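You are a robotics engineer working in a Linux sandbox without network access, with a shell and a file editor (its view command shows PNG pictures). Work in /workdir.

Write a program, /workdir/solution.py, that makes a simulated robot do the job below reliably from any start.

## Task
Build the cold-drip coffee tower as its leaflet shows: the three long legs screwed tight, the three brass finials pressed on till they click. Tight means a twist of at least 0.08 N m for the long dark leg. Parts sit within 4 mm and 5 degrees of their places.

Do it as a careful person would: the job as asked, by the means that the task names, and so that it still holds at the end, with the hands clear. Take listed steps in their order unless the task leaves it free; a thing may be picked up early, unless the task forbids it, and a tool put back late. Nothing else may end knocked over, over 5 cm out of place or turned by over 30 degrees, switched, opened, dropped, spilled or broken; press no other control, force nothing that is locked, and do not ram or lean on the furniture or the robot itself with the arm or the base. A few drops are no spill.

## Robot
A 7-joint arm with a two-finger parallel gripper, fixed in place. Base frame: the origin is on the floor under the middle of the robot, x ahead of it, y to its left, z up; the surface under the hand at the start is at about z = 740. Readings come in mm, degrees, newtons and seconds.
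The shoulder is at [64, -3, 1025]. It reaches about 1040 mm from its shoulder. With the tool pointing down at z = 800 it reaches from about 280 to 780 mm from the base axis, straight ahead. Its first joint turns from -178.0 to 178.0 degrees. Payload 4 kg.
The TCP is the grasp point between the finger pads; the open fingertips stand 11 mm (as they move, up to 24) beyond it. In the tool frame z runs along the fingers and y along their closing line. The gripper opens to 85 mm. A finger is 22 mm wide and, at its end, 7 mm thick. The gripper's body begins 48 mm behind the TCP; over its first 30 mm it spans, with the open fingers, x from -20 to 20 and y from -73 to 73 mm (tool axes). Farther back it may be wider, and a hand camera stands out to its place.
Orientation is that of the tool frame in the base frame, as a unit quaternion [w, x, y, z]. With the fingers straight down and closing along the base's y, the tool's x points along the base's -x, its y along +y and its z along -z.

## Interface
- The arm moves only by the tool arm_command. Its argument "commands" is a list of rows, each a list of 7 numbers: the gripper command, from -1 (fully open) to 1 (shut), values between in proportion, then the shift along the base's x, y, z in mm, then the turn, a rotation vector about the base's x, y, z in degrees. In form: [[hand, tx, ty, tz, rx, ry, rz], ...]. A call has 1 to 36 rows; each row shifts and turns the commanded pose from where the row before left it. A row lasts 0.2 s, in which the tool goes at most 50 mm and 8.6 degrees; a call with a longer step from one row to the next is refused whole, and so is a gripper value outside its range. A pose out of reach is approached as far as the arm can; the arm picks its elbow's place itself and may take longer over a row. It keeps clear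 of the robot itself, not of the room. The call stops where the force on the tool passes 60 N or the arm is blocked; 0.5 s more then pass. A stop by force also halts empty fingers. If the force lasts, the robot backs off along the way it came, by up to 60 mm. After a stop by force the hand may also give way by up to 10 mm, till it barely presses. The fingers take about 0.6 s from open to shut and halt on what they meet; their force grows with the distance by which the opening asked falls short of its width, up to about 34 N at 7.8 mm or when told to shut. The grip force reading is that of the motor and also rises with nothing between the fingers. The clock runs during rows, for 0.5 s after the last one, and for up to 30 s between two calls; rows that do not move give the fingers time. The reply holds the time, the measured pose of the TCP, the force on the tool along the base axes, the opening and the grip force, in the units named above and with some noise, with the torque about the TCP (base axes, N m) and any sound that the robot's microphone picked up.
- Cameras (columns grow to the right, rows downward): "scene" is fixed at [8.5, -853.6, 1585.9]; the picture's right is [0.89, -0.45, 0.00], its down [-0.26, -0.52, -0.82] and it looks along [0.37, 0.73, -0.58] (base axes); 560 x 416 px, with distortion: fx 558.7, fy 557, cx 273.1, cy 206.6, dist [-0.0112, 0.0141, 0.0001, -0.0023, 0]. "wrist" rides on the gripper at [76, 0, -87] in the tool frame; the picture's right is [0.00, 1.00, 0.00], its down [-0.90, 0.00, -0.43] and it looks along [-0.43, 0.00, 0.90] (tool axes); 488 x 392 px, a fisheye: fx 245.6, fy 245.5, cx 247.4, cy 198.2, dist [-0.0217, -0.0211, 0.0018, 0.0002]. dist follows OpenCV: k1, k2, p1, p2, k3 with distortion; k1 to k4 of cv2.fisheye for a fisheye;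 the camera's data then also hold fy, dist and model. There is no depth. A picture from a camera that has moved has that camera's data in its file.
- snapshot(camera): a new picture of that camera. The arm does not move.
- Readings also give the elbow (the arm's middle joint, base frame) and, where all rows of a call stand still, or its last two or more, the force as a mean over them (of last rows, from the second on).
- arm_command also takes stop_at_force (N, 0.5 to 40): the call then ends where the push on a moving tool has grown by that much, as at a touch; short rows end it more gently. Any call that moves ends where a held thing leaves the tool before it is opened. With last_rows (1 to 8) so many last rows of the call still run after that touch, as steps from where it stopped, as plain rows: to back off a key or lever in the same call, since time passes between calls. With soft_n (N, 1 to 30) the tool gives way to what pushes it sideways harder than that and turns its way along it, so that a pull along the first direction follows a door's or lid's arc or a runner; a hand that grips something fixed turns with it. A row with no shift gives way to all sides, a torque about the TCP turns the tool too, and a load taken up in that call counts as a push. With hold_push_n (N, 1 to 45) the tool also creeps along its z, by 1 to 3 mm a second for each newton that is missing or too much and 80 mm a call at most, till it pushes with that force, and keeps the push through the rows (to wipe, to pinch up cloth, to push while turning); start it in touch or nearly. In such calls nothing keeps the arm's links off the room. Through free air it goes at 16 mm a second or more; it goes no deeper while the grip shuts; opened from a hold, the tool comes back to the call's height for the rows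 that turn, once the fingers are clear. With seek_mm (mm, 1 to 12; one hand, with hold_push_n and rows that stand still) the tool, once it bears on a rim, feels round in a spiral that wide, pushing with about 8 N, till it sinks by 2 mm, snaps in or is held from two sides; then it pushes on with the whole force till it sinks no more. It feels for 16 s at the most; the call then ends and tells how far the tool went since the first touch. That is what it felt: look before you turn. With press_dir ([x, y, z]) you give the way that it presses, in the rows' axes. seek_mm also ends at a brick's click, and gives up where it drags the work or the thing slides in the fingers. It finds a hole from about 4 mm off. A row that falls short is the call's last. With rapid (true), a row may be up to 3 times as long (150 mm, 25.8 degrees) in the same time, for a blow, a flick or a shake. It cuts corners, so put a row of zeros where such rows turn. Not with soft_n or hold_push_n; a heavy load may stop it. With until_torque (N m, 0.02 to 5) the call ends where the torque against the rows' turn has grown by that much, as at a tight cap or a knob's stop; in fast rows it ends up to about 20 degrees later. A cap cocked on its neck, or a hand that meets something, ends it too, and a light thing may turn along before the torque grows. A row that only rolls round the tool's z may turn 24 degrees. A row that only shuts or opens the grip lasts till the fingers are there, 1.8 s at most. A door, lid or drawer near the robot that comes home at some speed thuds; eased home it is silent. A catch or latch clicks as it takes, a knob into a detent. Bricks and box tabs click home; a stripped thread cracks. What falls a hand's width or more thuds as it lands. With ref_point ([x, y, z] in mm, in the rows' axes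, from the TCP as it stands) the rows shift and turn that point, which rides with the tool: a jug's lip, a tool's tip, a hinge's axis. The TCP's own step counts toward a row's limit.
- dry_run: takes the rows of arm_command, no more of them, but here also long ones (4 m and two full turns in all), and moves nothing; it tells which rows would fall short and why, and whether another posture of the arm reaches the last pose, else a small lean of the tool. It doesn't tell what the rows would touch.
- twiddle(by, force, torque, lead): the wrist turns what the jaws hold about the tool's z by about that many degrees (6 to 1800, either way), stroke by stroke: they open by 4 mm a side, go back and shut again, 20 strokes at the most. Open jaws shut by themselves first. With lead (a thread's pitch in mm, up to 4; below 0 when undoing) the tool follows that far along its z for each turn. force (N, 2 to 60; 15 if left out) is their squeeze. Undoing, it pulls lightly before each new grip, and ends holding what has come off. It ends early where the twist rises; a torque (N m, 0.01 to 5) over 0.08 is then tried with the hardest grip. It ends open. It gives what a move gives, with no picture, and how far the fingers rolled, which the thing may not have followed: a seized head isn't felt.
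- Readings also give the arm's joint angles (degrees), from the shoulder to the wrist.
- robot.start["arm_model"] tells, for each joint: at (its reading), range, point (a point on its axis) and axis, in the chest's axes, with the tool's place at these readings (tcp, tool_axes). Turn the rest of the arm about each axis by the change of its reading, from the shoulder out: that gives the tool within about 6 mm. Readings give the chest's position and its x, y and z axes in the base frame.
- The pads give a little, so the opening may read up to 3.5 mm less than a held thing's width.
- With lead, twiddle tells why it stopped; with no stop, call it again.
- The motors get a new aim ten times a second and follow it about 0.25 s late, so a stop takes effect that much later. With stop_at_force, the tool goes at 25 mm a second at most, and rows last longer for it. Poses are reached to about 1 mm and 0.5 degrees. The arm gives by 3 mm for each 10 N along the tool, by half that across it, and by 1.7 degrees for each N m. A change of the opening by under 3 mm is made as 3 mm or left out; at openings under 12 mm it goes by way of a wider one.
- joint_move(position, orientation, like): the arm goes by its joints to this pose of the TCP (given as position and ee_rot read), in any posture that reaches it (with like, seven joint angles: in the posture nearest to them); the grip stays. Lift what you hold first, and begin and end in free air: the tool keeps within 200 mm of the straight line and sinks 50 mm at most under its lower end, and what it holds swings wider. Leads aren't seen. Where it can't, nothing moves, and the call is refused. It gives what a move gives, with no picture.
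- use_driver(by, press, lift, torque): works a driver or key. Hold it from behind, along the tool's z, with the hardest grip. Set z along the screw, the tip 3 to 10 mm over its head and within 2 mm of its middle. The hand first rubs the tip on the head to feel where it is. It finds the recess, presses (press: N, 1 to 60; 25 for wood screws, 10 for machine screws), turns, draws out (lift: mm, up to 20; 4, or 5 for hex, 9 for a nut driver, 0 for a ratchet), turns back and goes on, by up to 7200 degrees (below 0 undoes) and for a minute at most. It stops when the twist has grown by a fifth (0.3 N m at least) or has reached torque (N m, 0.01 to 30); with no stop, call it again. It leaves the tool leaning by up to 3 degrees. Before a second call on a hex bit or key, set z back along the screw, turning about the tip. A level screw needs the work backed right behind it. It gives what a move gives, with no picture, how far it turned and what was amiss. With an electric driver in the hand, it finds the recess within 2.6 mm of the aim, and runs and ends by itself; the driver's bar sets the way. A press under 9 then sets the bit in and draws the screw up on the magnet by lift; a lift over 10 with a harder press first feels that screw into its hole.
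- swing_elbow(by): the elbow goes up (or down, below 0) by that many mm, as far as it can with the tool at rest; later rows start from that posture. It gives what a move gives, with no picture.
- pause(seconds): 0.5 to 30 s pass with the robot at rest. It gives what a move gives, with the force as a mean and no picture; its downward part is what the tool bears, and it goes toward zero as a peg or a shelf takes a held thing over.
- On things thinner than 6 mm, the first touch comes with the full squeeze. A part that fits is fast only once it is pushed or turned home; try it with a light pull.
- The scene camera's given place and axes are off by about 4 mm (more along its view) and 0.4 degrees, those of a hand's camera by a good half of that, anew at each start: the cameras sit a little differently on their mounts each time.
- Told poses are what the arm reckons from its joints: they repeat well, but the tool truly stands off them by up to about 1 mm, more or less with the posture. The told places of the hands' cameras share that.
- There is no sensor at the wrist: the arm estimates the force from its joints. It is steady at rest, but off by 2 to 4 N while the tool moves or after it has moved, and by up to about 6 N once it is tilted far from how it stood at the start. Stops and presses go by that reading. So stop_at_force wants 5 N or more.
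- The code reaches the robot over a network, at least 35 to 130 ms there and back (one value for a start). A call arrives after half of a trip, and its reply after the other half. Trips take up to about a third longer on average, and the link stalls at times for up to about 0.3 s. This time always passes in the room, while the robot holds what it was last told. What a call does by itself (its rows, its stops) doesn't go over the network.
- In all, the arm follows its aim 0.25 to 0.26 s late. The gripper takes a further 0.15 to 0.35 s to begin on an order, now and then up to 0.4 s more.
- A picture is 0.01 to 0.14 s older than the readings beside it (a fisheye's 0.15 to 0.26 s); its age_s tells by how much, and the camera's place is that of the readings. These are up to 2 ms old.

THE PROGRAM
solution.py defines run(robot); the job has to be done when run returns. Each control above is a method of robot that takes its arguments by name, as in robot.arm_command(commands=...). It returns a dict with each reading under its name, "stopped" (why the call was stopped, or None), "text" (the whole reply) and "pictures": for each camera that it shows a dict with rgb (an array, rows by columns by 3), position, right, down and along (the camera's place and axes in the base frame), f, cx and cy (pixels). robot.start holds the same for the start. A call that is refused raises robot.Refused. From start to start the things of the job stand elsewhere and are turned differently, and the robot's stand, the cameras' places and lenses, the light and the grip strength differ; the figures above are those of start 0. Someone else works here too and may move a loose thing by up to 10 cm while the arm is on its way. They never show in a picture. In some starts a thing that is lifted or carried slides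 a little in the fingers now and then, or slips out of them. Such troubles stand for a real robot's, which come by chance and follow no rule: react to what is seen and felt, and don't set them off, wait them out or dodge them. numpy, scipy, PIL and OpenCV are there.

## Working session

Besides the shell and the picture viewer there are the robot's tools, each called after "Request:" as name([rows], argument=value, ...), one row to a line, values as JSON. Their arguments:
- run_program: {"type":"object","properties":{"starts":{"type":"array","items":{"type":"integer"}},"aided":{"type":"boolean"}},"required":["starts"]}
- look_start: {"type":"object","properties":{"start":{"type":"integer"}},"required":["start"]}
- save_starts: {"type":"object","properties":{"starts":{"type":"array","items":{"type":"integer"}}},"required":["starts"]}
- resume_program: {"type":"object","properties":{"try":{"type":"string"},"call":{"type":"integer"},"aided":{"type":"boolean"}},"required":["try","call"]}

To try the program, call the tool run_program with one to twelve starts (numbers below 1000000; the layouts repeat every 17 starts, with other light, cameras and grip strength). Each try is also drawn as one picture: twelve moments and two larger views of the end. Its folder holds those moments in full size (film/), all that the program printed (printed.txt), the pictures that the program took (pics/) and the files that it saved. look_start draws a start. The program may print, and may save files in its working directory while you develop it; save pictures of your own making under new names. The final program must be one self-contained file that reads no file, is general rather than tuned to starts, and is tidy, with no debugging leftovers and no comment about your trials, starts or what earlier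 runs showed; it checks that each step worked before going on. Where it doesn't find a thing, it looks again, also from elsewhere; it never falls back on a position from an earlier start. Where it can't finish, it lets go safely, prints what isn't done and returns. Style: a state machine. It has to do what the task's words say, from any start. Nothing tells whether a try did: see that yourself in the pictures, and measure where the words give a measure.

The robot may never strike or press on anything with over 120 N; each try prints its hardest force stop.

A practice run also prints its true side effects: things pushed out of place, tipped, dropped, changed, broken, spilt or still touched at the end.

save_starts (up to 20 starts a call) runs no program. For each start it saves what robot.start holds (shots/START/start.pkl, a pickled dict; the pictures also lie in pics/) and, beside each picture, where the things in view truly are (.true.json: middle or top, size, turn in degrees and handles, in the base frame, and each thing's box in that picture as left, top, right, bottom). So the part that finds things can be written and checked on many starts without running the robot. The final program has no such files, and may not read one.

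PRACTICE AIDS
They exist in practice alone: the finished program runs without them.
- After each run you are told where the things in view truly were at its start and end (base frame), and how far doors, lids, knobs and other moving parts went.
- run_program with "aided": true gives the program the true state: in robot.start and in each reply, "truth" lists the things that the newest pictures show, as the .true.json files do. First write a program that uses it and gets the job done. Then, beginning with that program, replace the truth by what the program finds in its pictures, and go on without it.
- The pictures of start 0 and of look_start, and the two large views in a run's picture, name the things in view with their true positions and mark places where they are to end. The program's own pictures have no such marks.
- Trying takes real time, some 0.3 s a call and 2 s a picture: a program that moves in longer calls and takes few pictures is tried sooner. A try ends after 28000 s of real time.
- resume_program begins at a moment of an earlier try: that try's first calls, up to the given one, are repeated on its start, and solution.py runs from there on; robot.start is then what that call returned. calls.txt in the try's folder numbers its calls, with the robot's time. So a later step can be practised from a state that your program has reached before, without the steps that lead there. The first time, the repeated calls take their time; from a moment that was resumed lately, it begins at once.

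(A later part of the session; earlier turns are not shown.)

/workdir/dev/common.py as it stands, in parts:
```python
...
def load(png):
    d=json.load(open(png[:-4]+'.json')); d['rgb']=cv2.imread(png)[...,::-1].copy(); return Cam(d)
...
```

View /workdir/tmp/sc0.png

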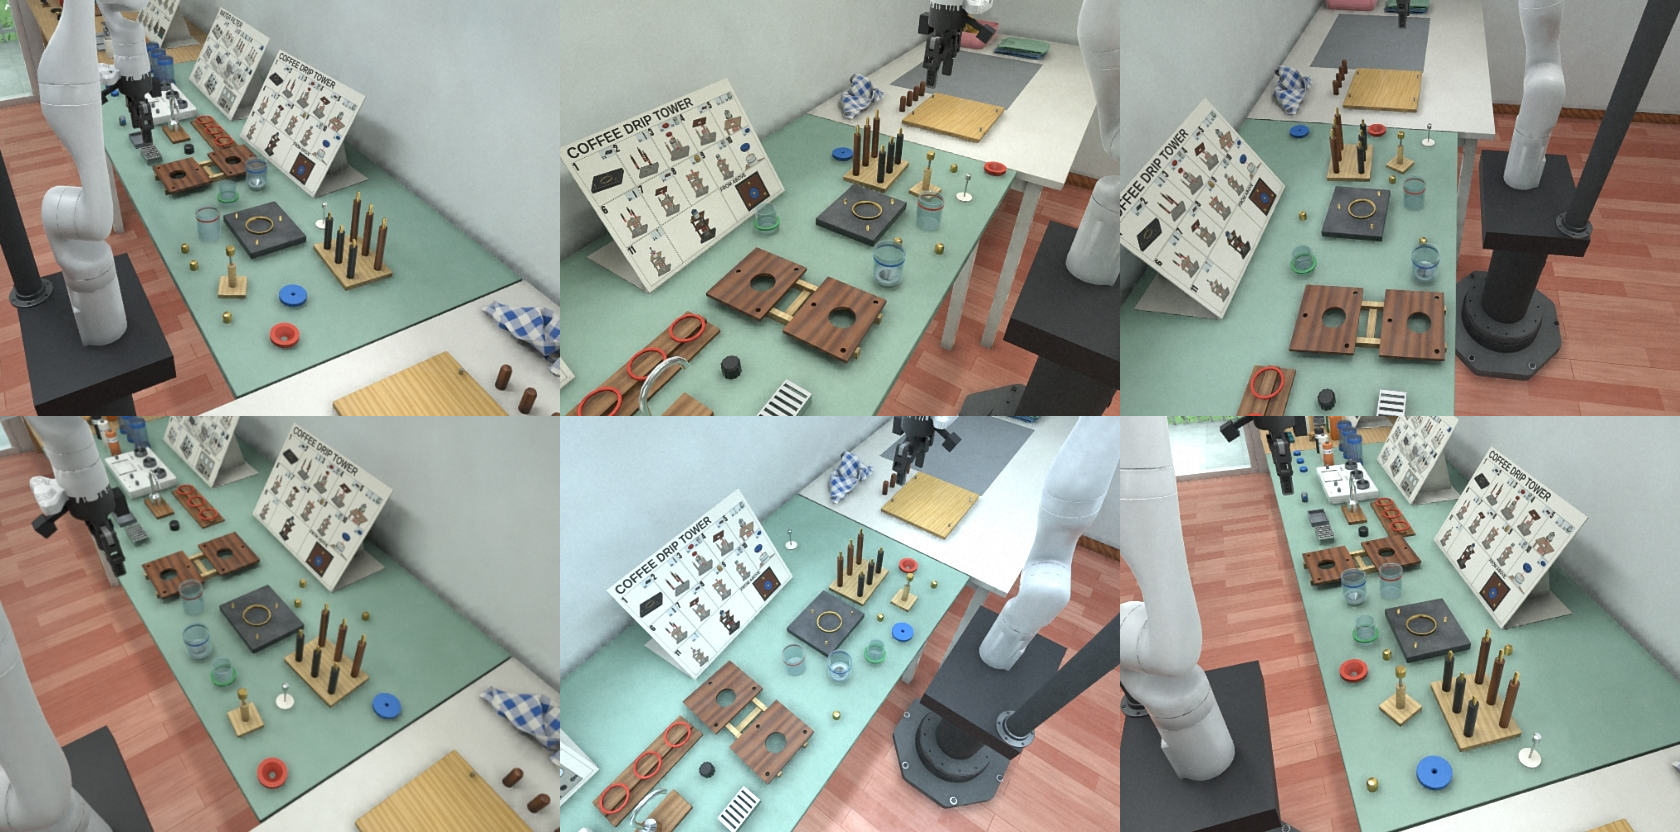

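View /workdir/tmp/sc1.png

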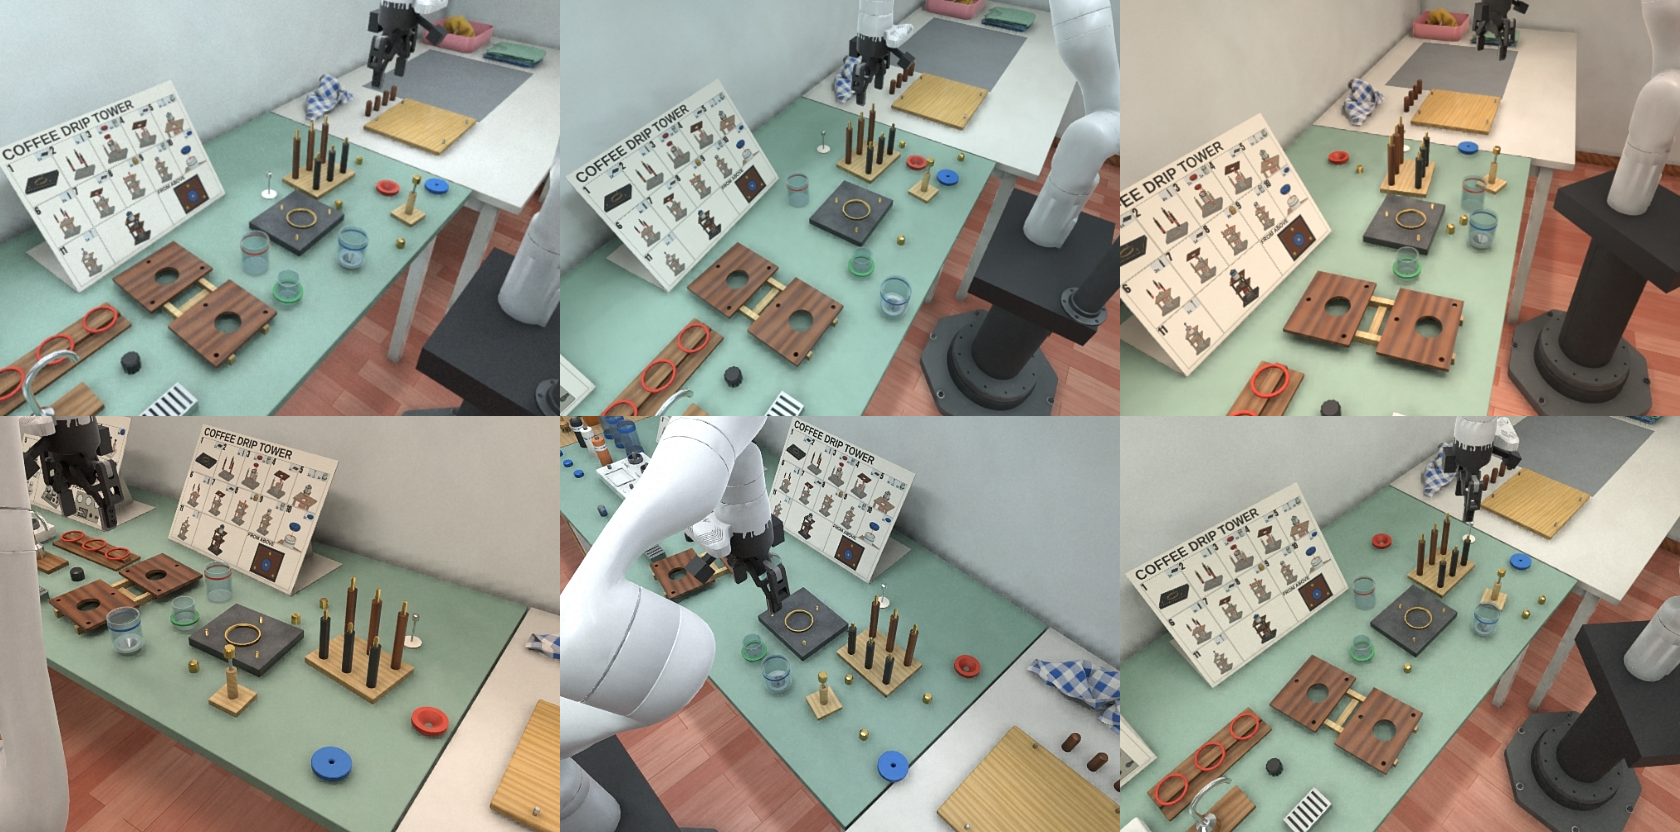

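View /workdir/tmp/sc2.png

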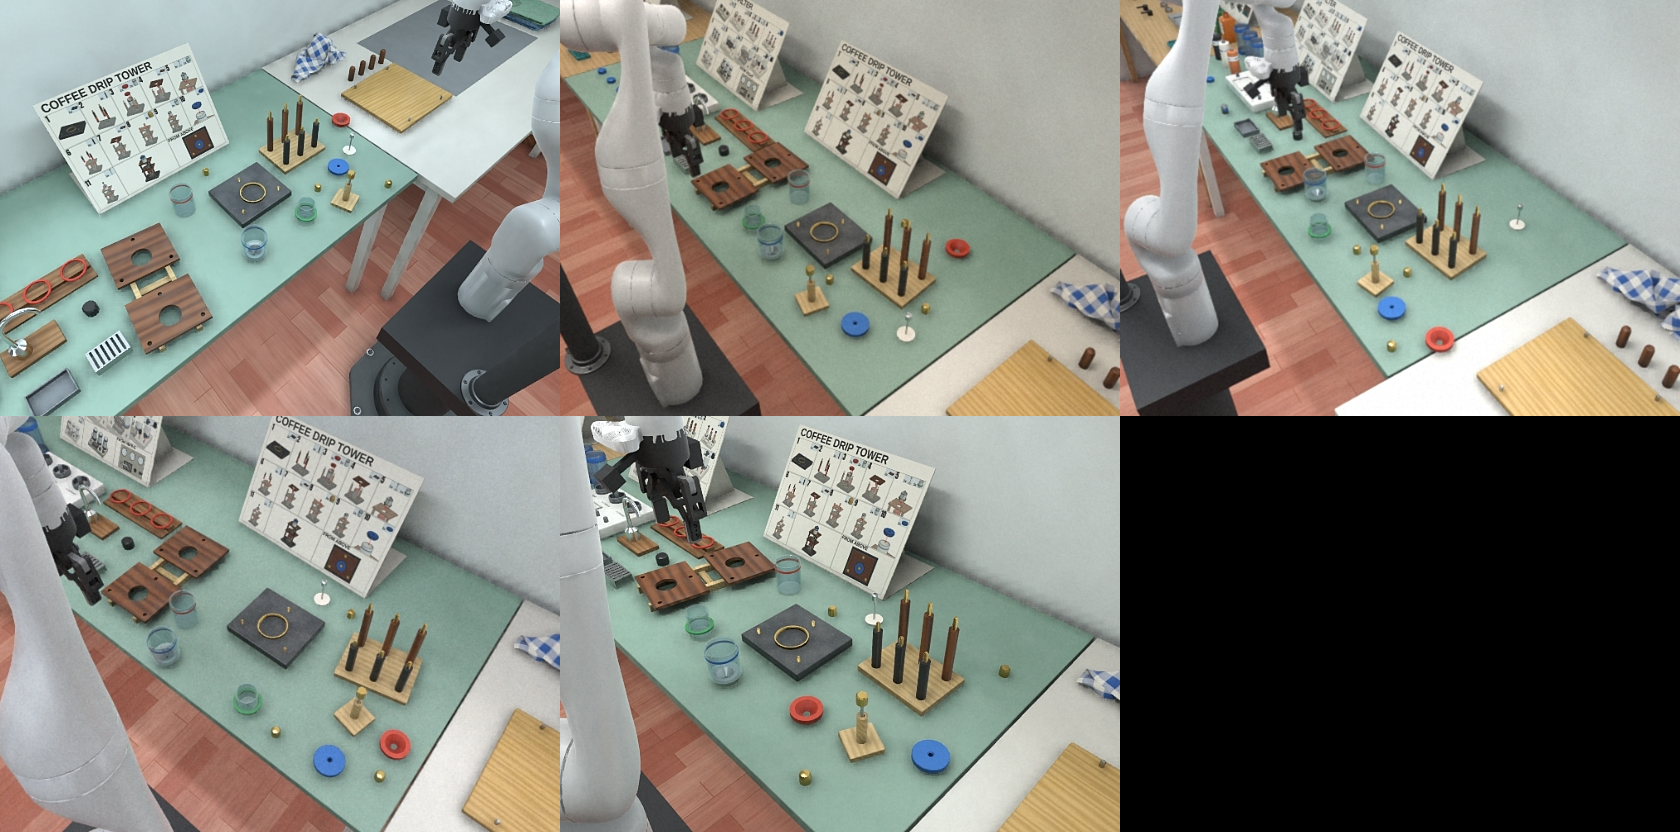

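```bash
cd /workdir; python3 -c "
import pickle,numpy as np
for k in range(17):
    s=pickle.load(open(f'shots/{k}/start.pkl','rb'))
    if k==0:
        print(s.keys()); print(s['arm_model']); print({a:b for a,b in s['pictures']['wrist'].items() if a!='rgb'})
    m=s['arm_model']
    print(k,s['position'],s['chest position'],np.round(s['chest axes'][0],3),s['joint angles'])
"; grep -h '"foot_top_z"' -A2 shots/*/pics/000_scene.true.json | head -3; python3 -c "
import json
for k in range(17):
    t=json.load(open(f'/workdir/shots/{k}/pics/000_scene.true.json'))['things']
    print(k,[x['foot_top_z'] for x in t if 'beaker' in x['name'] or 'valve' in x['name'] or 'plate' in x['name']],[x['size'] for x in t if 'beaker' in x['name'] or 'leg' in x['name']][:2])
"
```

```text
dict_keys(['stopped', 'text', 't', 'position', 'ee_rot', 'wrist_force', 'ft_torque', 'opening', 'finger_force', 'joint angles', 'elbow', 'chest position', 'chest axes', 'pictures', 'arm_model'])
{'at': [56.62, 14.34, -1.84, 101.35, 0.52, 64.29, 121.36], 'range': [[-175.0, 175.0], [-126.0, 126.0], [-175.0, 175.0], [2.0, 145.0], [-175.0, 175.0], [-117.0, 117.0], [-175.0, 175.0]], 'point': [[60.0, 0.0, -128.4], [64.5, -3.0, 0.0], [98.5, 37.0, 203.8], [121.7, 83.9, 407.7], [214.1, 247.6, 317.4], [263.7, 329.2, 271.5], [263.6, 329.3, 104.1]], 'axis': [[0.0, 0.0, 1.0], [-0.835, 0.5502, 0.0], [-0.1363, -0.2068, -0.9689], [-0.8517, 0.5241, 0.0079], [-0.4694, -0.7694, 0.4333], [-0.8537, 0.5207, -0.0002], [-0.0005, -0.0003, 1.0]], 'slides': [False, False, False, False, False, False, False], 'tcp': [263.7, 329.3, -38.0], 'tool_axes': [[-1.0, 0.0003, -0.0005], [0.0003, 1.0, 0.0003], [0.0005, 0.0003, -1.0]]}
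{'position': array([ 188.2,  329.3, 1074.4]), 'right': array([-0.e+00,  1.e+00,  4.e-04]), 'down': array([ 9.026e-01, -1.000e-04,  4.305e-01]), 'along': array([ 4.305e-01,  4.000e-04, -9.026e-01]), 'f': 245.6, 'cx': 247.4, 'cy': 198.2, 'fy': 245.5, 'dist': array([-0.0217, -0.0211,  0.0018,  0.0002]), 'model': 'fisheye', 'age_s': 0.183}
0 [263.5, 329.6, 986.8] [0.0, -0.1, 1024.8] [1. 0. 0.] [56.6, 14.3, -1.8, 101.3, 0.5, 64.3, 121.4]
1 [454.7, -69.5, 1045.3] [-0.1, 0.0, 1024.9] [1. 0. 0.] [44.4, 33.6, 90.2, 93.1, -33.6, 87.5, -132.5]
2 [412.8, -211.7, 1093.0] [-0.0, 0.2, 1024.6] [1. 0. 0.] [-5.6, 14.5, 34.1, 83.1, -8.1, 84.9, -140.3]
3 [301.3, 347.4, 1040.7] [-0.0, -0.0, 1024.7] [1. 0. 0.] [54.0, 16.5, -1.5, 88.0, 0.4, 75.7, 124.6]
4 [444.4, -94.5, 1089.7] [0.1, 0.0, 1024.9] [1. 0. 0.] [15.9, 12.6, 38.4, 86.5, -7.8, 83.6, -157.3]
5 [286.8, 359.5, 1071.1] [-0.0, -0.1, 1024.8] [1. 0. 0.] [57.1, 15.8, -0.7, 83.2, 0.2, 81.0, 122.3]
6 [452.6, -79.8, 1066.8] [-0.1, -0.1, 1025.0] [1. 0. 0.] [15.5, 13.6, 35.2, 89.1, -7.9, 79.8, -159.7]
7 [542.4, 29.5, 989.9] [-0.2, -0.1, 1024.8] [1. 0. 0.] [-27.0, 35.9, -53.1, 81.5, 28.8, 76.8, 152.7]
8 [214.4, -406.5, 1027.6] [-0.0, 0.1, 1024.9] [ 1. -0.  0.] [-68.6, 18.4, 1.1, 87.7, -0.4, 73.9, -110.4]
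9 [434.6, 326.0, 1049.5] [-0.0, 0.1, 1024.8] [1. 0. 0.] [40.9, 26.1, 0.0, 71.8, 0.0, 82.0, 139.2]
10 [459.0, -21.8, 1076.9] [-0.0, -0.2, 1024.9] [1. 0. 0.] [124.1, -43.2, 79.3, 88.4, 42.8, 98.5, 139.1]
11 [485.9, -243.1, 1042.5] [-0.3, -0.0, 1024.7] [ 1. -0.  0.] [-8.5, 27.5, 35.5, 75.1, -15.6, 82.3, -137.0]
12 [453.8, -299.0, 1029.9] [-0.1, -0.1, 1024.7] [1. 0. 0.] [-22.6, 27.0, 24.2, 75.9, -10.9, 79.4, -133.4]
13 [285.1, 327.9, 982.7] [0.0, 0.0, 1024.7] [1. 0. 0.] [54.5, 15.9, -1.0, 99.9, 0.2, 64.2, 124.3]
14 [433.2, 277.6, 987.7] [0.1, 0.1, 1024.8] [1. 0. 0.] [28.0, 24.8, -12.6, 86.5, 5.6, 69.4, 138.5]
15 [281.3, 363.8, 1050.9] [0.2, 0.0, 1024.9] [1. 0. 0.] [57.1, 16.5, -2.0, 86.0, 0.6, 77.5, 121.0]
16 [364.4, 300.7, 1052.1] [0.2, 0.1, 1024.7] [1. 0. 0.] [41.2, 16.8, -4.4, 85.4, 1.3, 77.9, 134.2]
{"time_s": 0.0, "things": [{"name": "walnut plate", "centre": [385.0, 465.0, 762.0], "size": [150.0, 123.0, 8.0], "yaw": -88.0, "tilt": 0, "foot_top_z": [758.0, 766.0], "box": [152, 157, 213, 194]}, {"name": "walnut plate", "centre": [555.0, 470.0, 762.0], "size": [150.0, 123.0, 8.0], "yaw": -88.0, "tilt": 0, "foot_top_z": [758.0, 766.0], "box": [207, 144, 267, 178]}, {"name": "short black post", "centre": [587.0, 8.0, 806.0], "size": [18.0, 18.0, 104.0], "yaw": -94.0, "tilt": 0, "foot_top_z": [754.0, 858.0], "box": [324, 212, 334, 250]}, {"name": "short black post", "centre": [583.0, -47.0, 806.0], "size": [18.0, 18.0, 104.0], "yaw": -94.0, "tilt": 0, "foot_top_z": [754.0, 858.0], "box": [334, 225, 345, 264]}, {"name": "short black post", "centre": [580.0, -102.0, 806.0], "size": [18.0, 18.0, 104.0], "yaw": -94.0, "tilt": 0, "foot_top_z": [754.0, 858.0], "box": [346, 239, 358, 279]}, {"name": "red banded beaker", "centre": [362.0, 195.0, 777.0], "size": [58.0, 58.0, 75.0], "yaw":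 97.0, "tilt": 0, "foot_top_z": [740.0, 815.0], "box": [195, 203, 221, 242]}, {"name": "red funnel lid", "centre": [372.0, -186.0, 747.0], "size": [58.0, 58.0, 15.0], "yaw": 72.0, "tilt": 0, "foot_top_z": [740.0, 755.0], "box": [270, 322, 300, 348]}, {"name": "green flanged cylinder", "centre": [458.0, 305.0, 769.0], "size": [58.0, 58.0, 58.0], "yaw": 111.0, "tilt": 0, "foot_top_z": [740.0, 798.0], "box": [217, 180, 239, 207]}, {"name": "stalked filter disc", "centre": [634.0, 105.0, 775.0], "size": [38.0, 38.0, 70.0], "yaw": -26.0, "tilt": 0, "foot_top_z": [740.0, 810.0], "box": [315, 202, 327, 230]}, {"name": "blue banded tank", "centre": [560.0, 342.0, 780.0], "size": [60.0, 60.0, 80.0], "yaw": -13.0, "tilt": 0, "foot_top_z": [740.0, 820.0], "box": [245, 157, 267, 192]}, {"name": "blue tank lid", "centre": [440.0, -94.0, 747.0], "size": [60.0, 60.0, 15.0], "yaw": -66.0, "tilt": 0, "foot_top_z": [740.0, 755.0], "box": [279, 284, 307, 307]}, {"name": "valve pin", "centre": [337.0, -9.0, 804.0], "size": [18.0, 18.0, 105.0], "yaw": -118.0, "tilt": 1, "foot_top_z": [752.0, 857.0], "box": [226, 245, 235, 266]}, {"name": "long dark leg", "centre": [657.0, 4.0, 824.0], "size": [18.0, 18.0, 141.0], "yaw": -94.0, "tilt": 0, "foot_top_z": [754.0, 895.0], "box": [349, 191, 362, 242]}, {"name": "brass finial", "centre": [291.0, -90.0, 750.0], "size": [19.0, 19.0, 20.0], "yaw": 9.0, "tilt": 0, "foot_top_z": [740.0, 760.0], "box": [222, 312, 232, 324]}, {"name": "long dark leg", "centre": [653.0, -51.0, 824.0], "size": [18.0, 18.0, 141.0], "yaw": -94.0, "tilt": 0, "foot_top_z": [754.0, 895.0], "box": [361, 203, 374, 256]}, {"name": "brass finial", "centre": [286.0, 94.0, 750.0], "size": [19.0, 19.0, 20.0], "yaw": -138.0, "tilt": 0, "foot_top_z": [740.0, 760.0], "box": [189, 260, 198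, 271]}]}
--
{"time_s": 0.0, "things": [{"name": "walnut plate", "centre": [420.0, 397.0, 762.0], "size": [150.0, 123.0, 8.0], "yaw": -88.0, "tilt": 0, "foot_top_z": [758.0, 766.0], "box": [222, 276, 327, 364]}, {"name": "walnut plate", "centre": [590.0, 403.0, 762.0], "size": [150.0, 123.0, 8.0], "yaw": -88.0, "tilt": 0, "foot_top_z": [758.0, 766.0], "box": [145, 247, 247, 321]}, {"name": "short black post", "centre": [565.0, -48.0, 806.0], "size": [18.0, 18.0, 104.0], "yaw": -88.0, "tilt": 0, "foot_top_z": [754.0, 858.0], "box": [317, 145, 326, 183]}, {"name": "short black post", "centre": [567.0, -103.0, 806.0], "size": [18.0, 18.0, 104.0], "yaw": -88.0, "tilt": 0, "foot_top_z": [754.0, 858.0], "box": [326, 136, 335, 174]}, {"name": "short black post", "centre": [569.0, -158.0, 806.0], "size": [18.0, 18.0, 104.0], "yaw": -88.0, "tilt": 0, "foot_top_z": [754.0, 858.0], "box": [334, 128, 343, 164]}, {"name": "red banded beaker", "centre": [398.0, 38.0, 777.0], "size": [58.0, 58.0, 75.0], "yaw": 177.0, "tilt": 0, "foot_top_z": [740.0, 815.0], "box": [355, 190, 385, 232]}, {"name": "red funnel lid", "centre": [337.0, -281.0, 747.0], "size": [58.0, 58.0, 15.0], "yaw": 66.0, "tilt": 0, "foot_top_z": [740.0, 755.0], "box": [423, 161, 447, 176]}, {"name": "green flanged cylinder", "centre": [693.0, 248.0, 769.0], "size": [58.0, 58.0, 58.0], "yaw": -39.0, "tilt": 0, "foot_top_z": [740.0, 798.0], "box": [193, 202, 220, 236]}, {"name": "stalked filter disc", "centre": [364.0, -112.0, 775.0], "size": [38.0, 38.0, 70.0], "yaw": -173.0, "tilt": 0, "foot_top_z": [740.0, 810.0], "box": [396, 173, 412, 202]}, {"name": "blue banded tank", "centre": [394.0, 251.0, 780.0], "size": [60.0, 60.0, 80.0], "yaw": 169.0, "tilt": 0, "foot_top_z": [740.0, 820.0], "box": [312, 240, 346, 288]}, {"name":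 "blue tank lid", "centre": [725.0, -128.0, 747.0], "size": [60.0, 60.0, 15.0], "yaw": 26.0, "tilt": 0, "foot_top_z": [740.0, 755.0], "box": [272, 147, 293, 161]}, {"name": "valve pin", "centre": [454.0, -81.0, 804.0], "size": [18.0, 18.0, 105.0], "yaw": -99.0, "tilt": 1, "foot_top_z": [752.0, 857.0], "box": [367, 150, 375, 169]}, {"name": "long dark leg", "centre": [634.0, -46.0, 824.0], "size": [18.0, 18.0, 141.0], "yaw": -88.0, "tilt": 0, "foot_top_z": [754.0, 895.0], "box": [292, 125, 301, 176]}, {"name": "brass finial", "centre": [340.0, 113.0, 750.0], "size": [19.0, 19.0, 20.0], "yaw": -139.0, "tilt": 0, "foot_top_z": [740.0, 760.0], "box": [374, 243, 384, 254]}, {"name": "long dark leg", "centre": [637.0, -101.0, 824.0], "size": [18.0, 18.0, 141.0], "yaw": -88.0, "tilt": 0, "foot_top_z": [754.0, 895.0], "box": [302, 117, 311, 167]}, {"name": "brass finial", "centre": [432.0, -223.0, 750.0], "size": [19.0, 19.0, 20.0], "yaw": 161.0, "tilt": 0, "foot_top_z": [740.0, 760.0], "box": [390, 164, 398, 173]}]}
0 [[758.0, 766.0], [758.0, 766.0], [740.0, 815.0], [752.0, 857.0]] [[58.0, 58.0, 75.0], [18.0, 18.0, 141.0]]
1 [[758.0, 766.0], [758.0, 766.0], [740.0, 815.0], [752.0, 857.0]] [[58.0, 58.0, 75.0], [18.0, 18.0, 141.0]]
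2 [[758.0, 766.0], [758.0, 766.0], [740.0, 815.0], [752.0, 857.0]] [[58.0, 58.0, 75.0], [18.0, 18.0, 141.0]]
3 [[758.0, 766.0], [758.0, 766.0], [740.0, 815.0], [752.0, 857.0]] [[58.0, 58.0, 75.0], [18.0, 18.0, 141.0]]
4 [[758.0, 766.0], [758.0, 766.0], [740.0, 815.0], [752.0, 857.0]] [[58.0, 58.0, 75.0], [18.0, 18.0, 141.0]]
5 [[758.0, 766.0], [758.0, 766.0], [740.0, 815.0], [752.0, 857.0]] [[58.0, 58.0, 75.0], [18.0, 18.0, 141.0]]
6 [[758.0, 766.0], [758.0, 766.0], [740.0, 815.0], [752.0, 857.0]] [[58.0, 58.0, 75.0], [18.0, 18.0, 141.0]]
7 [[758.0, 766.0], [758.0, 766.0], [740.0, 815.0], [752.0, 857.0]] [[58.0, 58.0, 75.0], [18.0, 18.0, 141.0]]
8 [[758.0, 766.0], [758.0, 766.0], [740.0, 815.0], [752.0, 857.0]] [[58.0, 58.0, 75.0], [18.0, 18.0, 141.0]]
9 [[758.0, 766.0], [758.0, 766.0], [740.0, 815.0], [752.0, 857.0]] [[58.0, 58.0, 75.0], [18.0, 18.0, 141.0]]
10 [[758.0, 766.0], [758.0, 766.0], [740.0, 815.0], [752.0, 857.0]] [[58.0, 58.0, 75.0], [18.0, 18.0, 141.0]]
11 [[758.0, 766.0], [758.0, 766.0], [740.0, 815.0], [752.0, 857.0]] [[58.0, 58.0, 75.0], [18.0, 18.0, 141.0]]
12 [[758.0, 766.0], [758.0, 766.0], [740.0, 815.0], [752.0, 857.0]] [[58.0, 58.0, 75.0], [18.0, 18.0, 141.0]]
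13 [[758.0, 766.0], [758.0, 766.0], [740.0, 815.0], [752.0, 857.0]] [[58.0, 58.0, 75.0], [18.0, 18.0, 141.0]]
14 [[758.0, 766.0], [758.0, 766.0], [740.0, 815.0], [752.0, 857.0]] [[58.0, 58.0, 75.0], [18.0, 18.0, 141.0]]
15 [[758.0, 766.0], [758.0, 766.0], [740.0, 815.0], [752.0, 857.0]] [[58.0, 58.0, 75.0], [18.0, 18.0, 141.0]]
16 [[758.0, 766.0], [758.0, 766.0], [740.0, 815.0], [752.0, 857.0]] [[58.0, 58.0, 75.0], [18.0, 18.0, 141.0]]
```

```bash
cd /workdir; mkdir -p src; cat > src/a_head.py <<'EOF'
"""Builds the cold-drip coffee tower. Lengths are in mm, angles in degrees, forces in newtons."""
import copy
from dataclasses import dataclass, field

import cv2
import numpy as np
from scipy.ndimage import gaussian_filter1d
from scipy.optimize import least_squares
from scipy.spatial.transform import Rotation

UP = np.array([0.0, 0.0, 1.0])
TABLE = 740.0


class Trouble(Exception):
    """Something did not go as intended; the message says what was seen or felt."""


# ---------------------------------------------------------------- geometry

def unit(v):
    v = np.asarray(v, float)
    return v / (np.linalg.norm(v, axis=-1, keepdims=True) + 1e-12)


def wrap(angle):
    return (angle + 180.0) % 360.0 - 180.0


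def heading(angle):
    a = np.radians(angle)
    return np.stack([np.cos(a), np.sin(a), 0 * a], -1)


def bearing(v):
    v = np.asarray(v, float)
    return np.degrees(np.arctan2(v[..., 1], v[..., 0]))


def turn(vector):
    """The rotation matrix of a rotation vector."""
    return Rotation.from_rotvec(vector, degrees=True).as_matrix()


def turn_vector(matrix):
    return Rotation.from_matrix(matrix).as_rotvec(degrees=True)


def pointing_down(yaw, lean=0.0):
    """Tool axes with the camera's side toward `yaw` and the fingers swung that way by `lean`."""
    return turn(UP * yaw) @ turn([0, -lean, 0]) @ np.diag([1.0, -1.0, -1.0])


@dataclass
class Pose:
    p: np.ndarray
    R: np.ndarray = field(default_factory=lambda: np.eye(3))

    def __post_init__(self):
        self.p = np.array(self.p, float)

    def __call__(self, points):
        return np.asarray(points, float) @ self.R.T + self.p

    def __matmul__(self, other):
        return Pose(self(other.p), self.R @ other.R)

    def inverse(self):
        return Pose(-self.p @ self.R, self.R.T)

    def moved(self, shift):
        return Pose(self.p + shift, self.R)

    def at_height(self, z):
        return Pose([self.p[0], self.p[1], z], self.R)

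    @property
    def yaw(self):
        return float(bearing(self.R[:, 0]))

    @property
    def tilt(self):
        return float(np.degrees(np.arccos(np.clip(self.R[2, 2], -1, 1))))


def standing(x, y, z, yaw=0.0):
    return Pose([x, y, z], turn(UP * yaw))

EOF
cat > dev/collect1.py <<'EOF'
SH=np.array([60.,0,1024.8])
def run(robot):
    last=robot.start
    def quat(R):
        x,y,z,w=Rotation.from_matrix(R).as_quat(); return [float(w),float(x),float(y),float(z)]
    def cur():
        q=last['ee_rot']; return np.array(last['position']),Rotation.from_quat([*q[1:],q[0]]).as_matrix()
    def move(p,R):
        nonlocal last
        p0,R0=cur(); d=p-p0; w=turn_vector(R@R0.T); n=int(max(1,np.ceil(np.linalg.norm(d)/45),np.ceil(np.linalg.norm(w)/8)))
        last=robot.arm_command(commands=[[-1,*map(float,d/n),*map(float,w/n)]]*n+[[-1,0,0,0,0,0,0]]*2)
    p,R=cur(); move(np.array([p[0],p[1],1150]),R)
    poses=[(330,a) for a in (-65,-35,-5,25,55)]+[(560,a) for a in (55,31,7,-17,-41,-65)]
    for i,(r,a) in enumerate(poses):
        p=SH+heading(a)*r; p[2]=1130; R=pointing_down(a,10)
        if i==0:
            p[2]=1150; last=robot.joint_move(position=p.tolist(),orientation=quat(R),like=[a,0,0,90,0,90,0]); p[2]=1130
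        move(p,R); robot.snapshot(camera='wrist')
        if i in (0,10): print(last['position'],last['joint angles'])
EOF
cat src/a_head.py dev/collect1.py > solution.py
```

```text
(no output)
```

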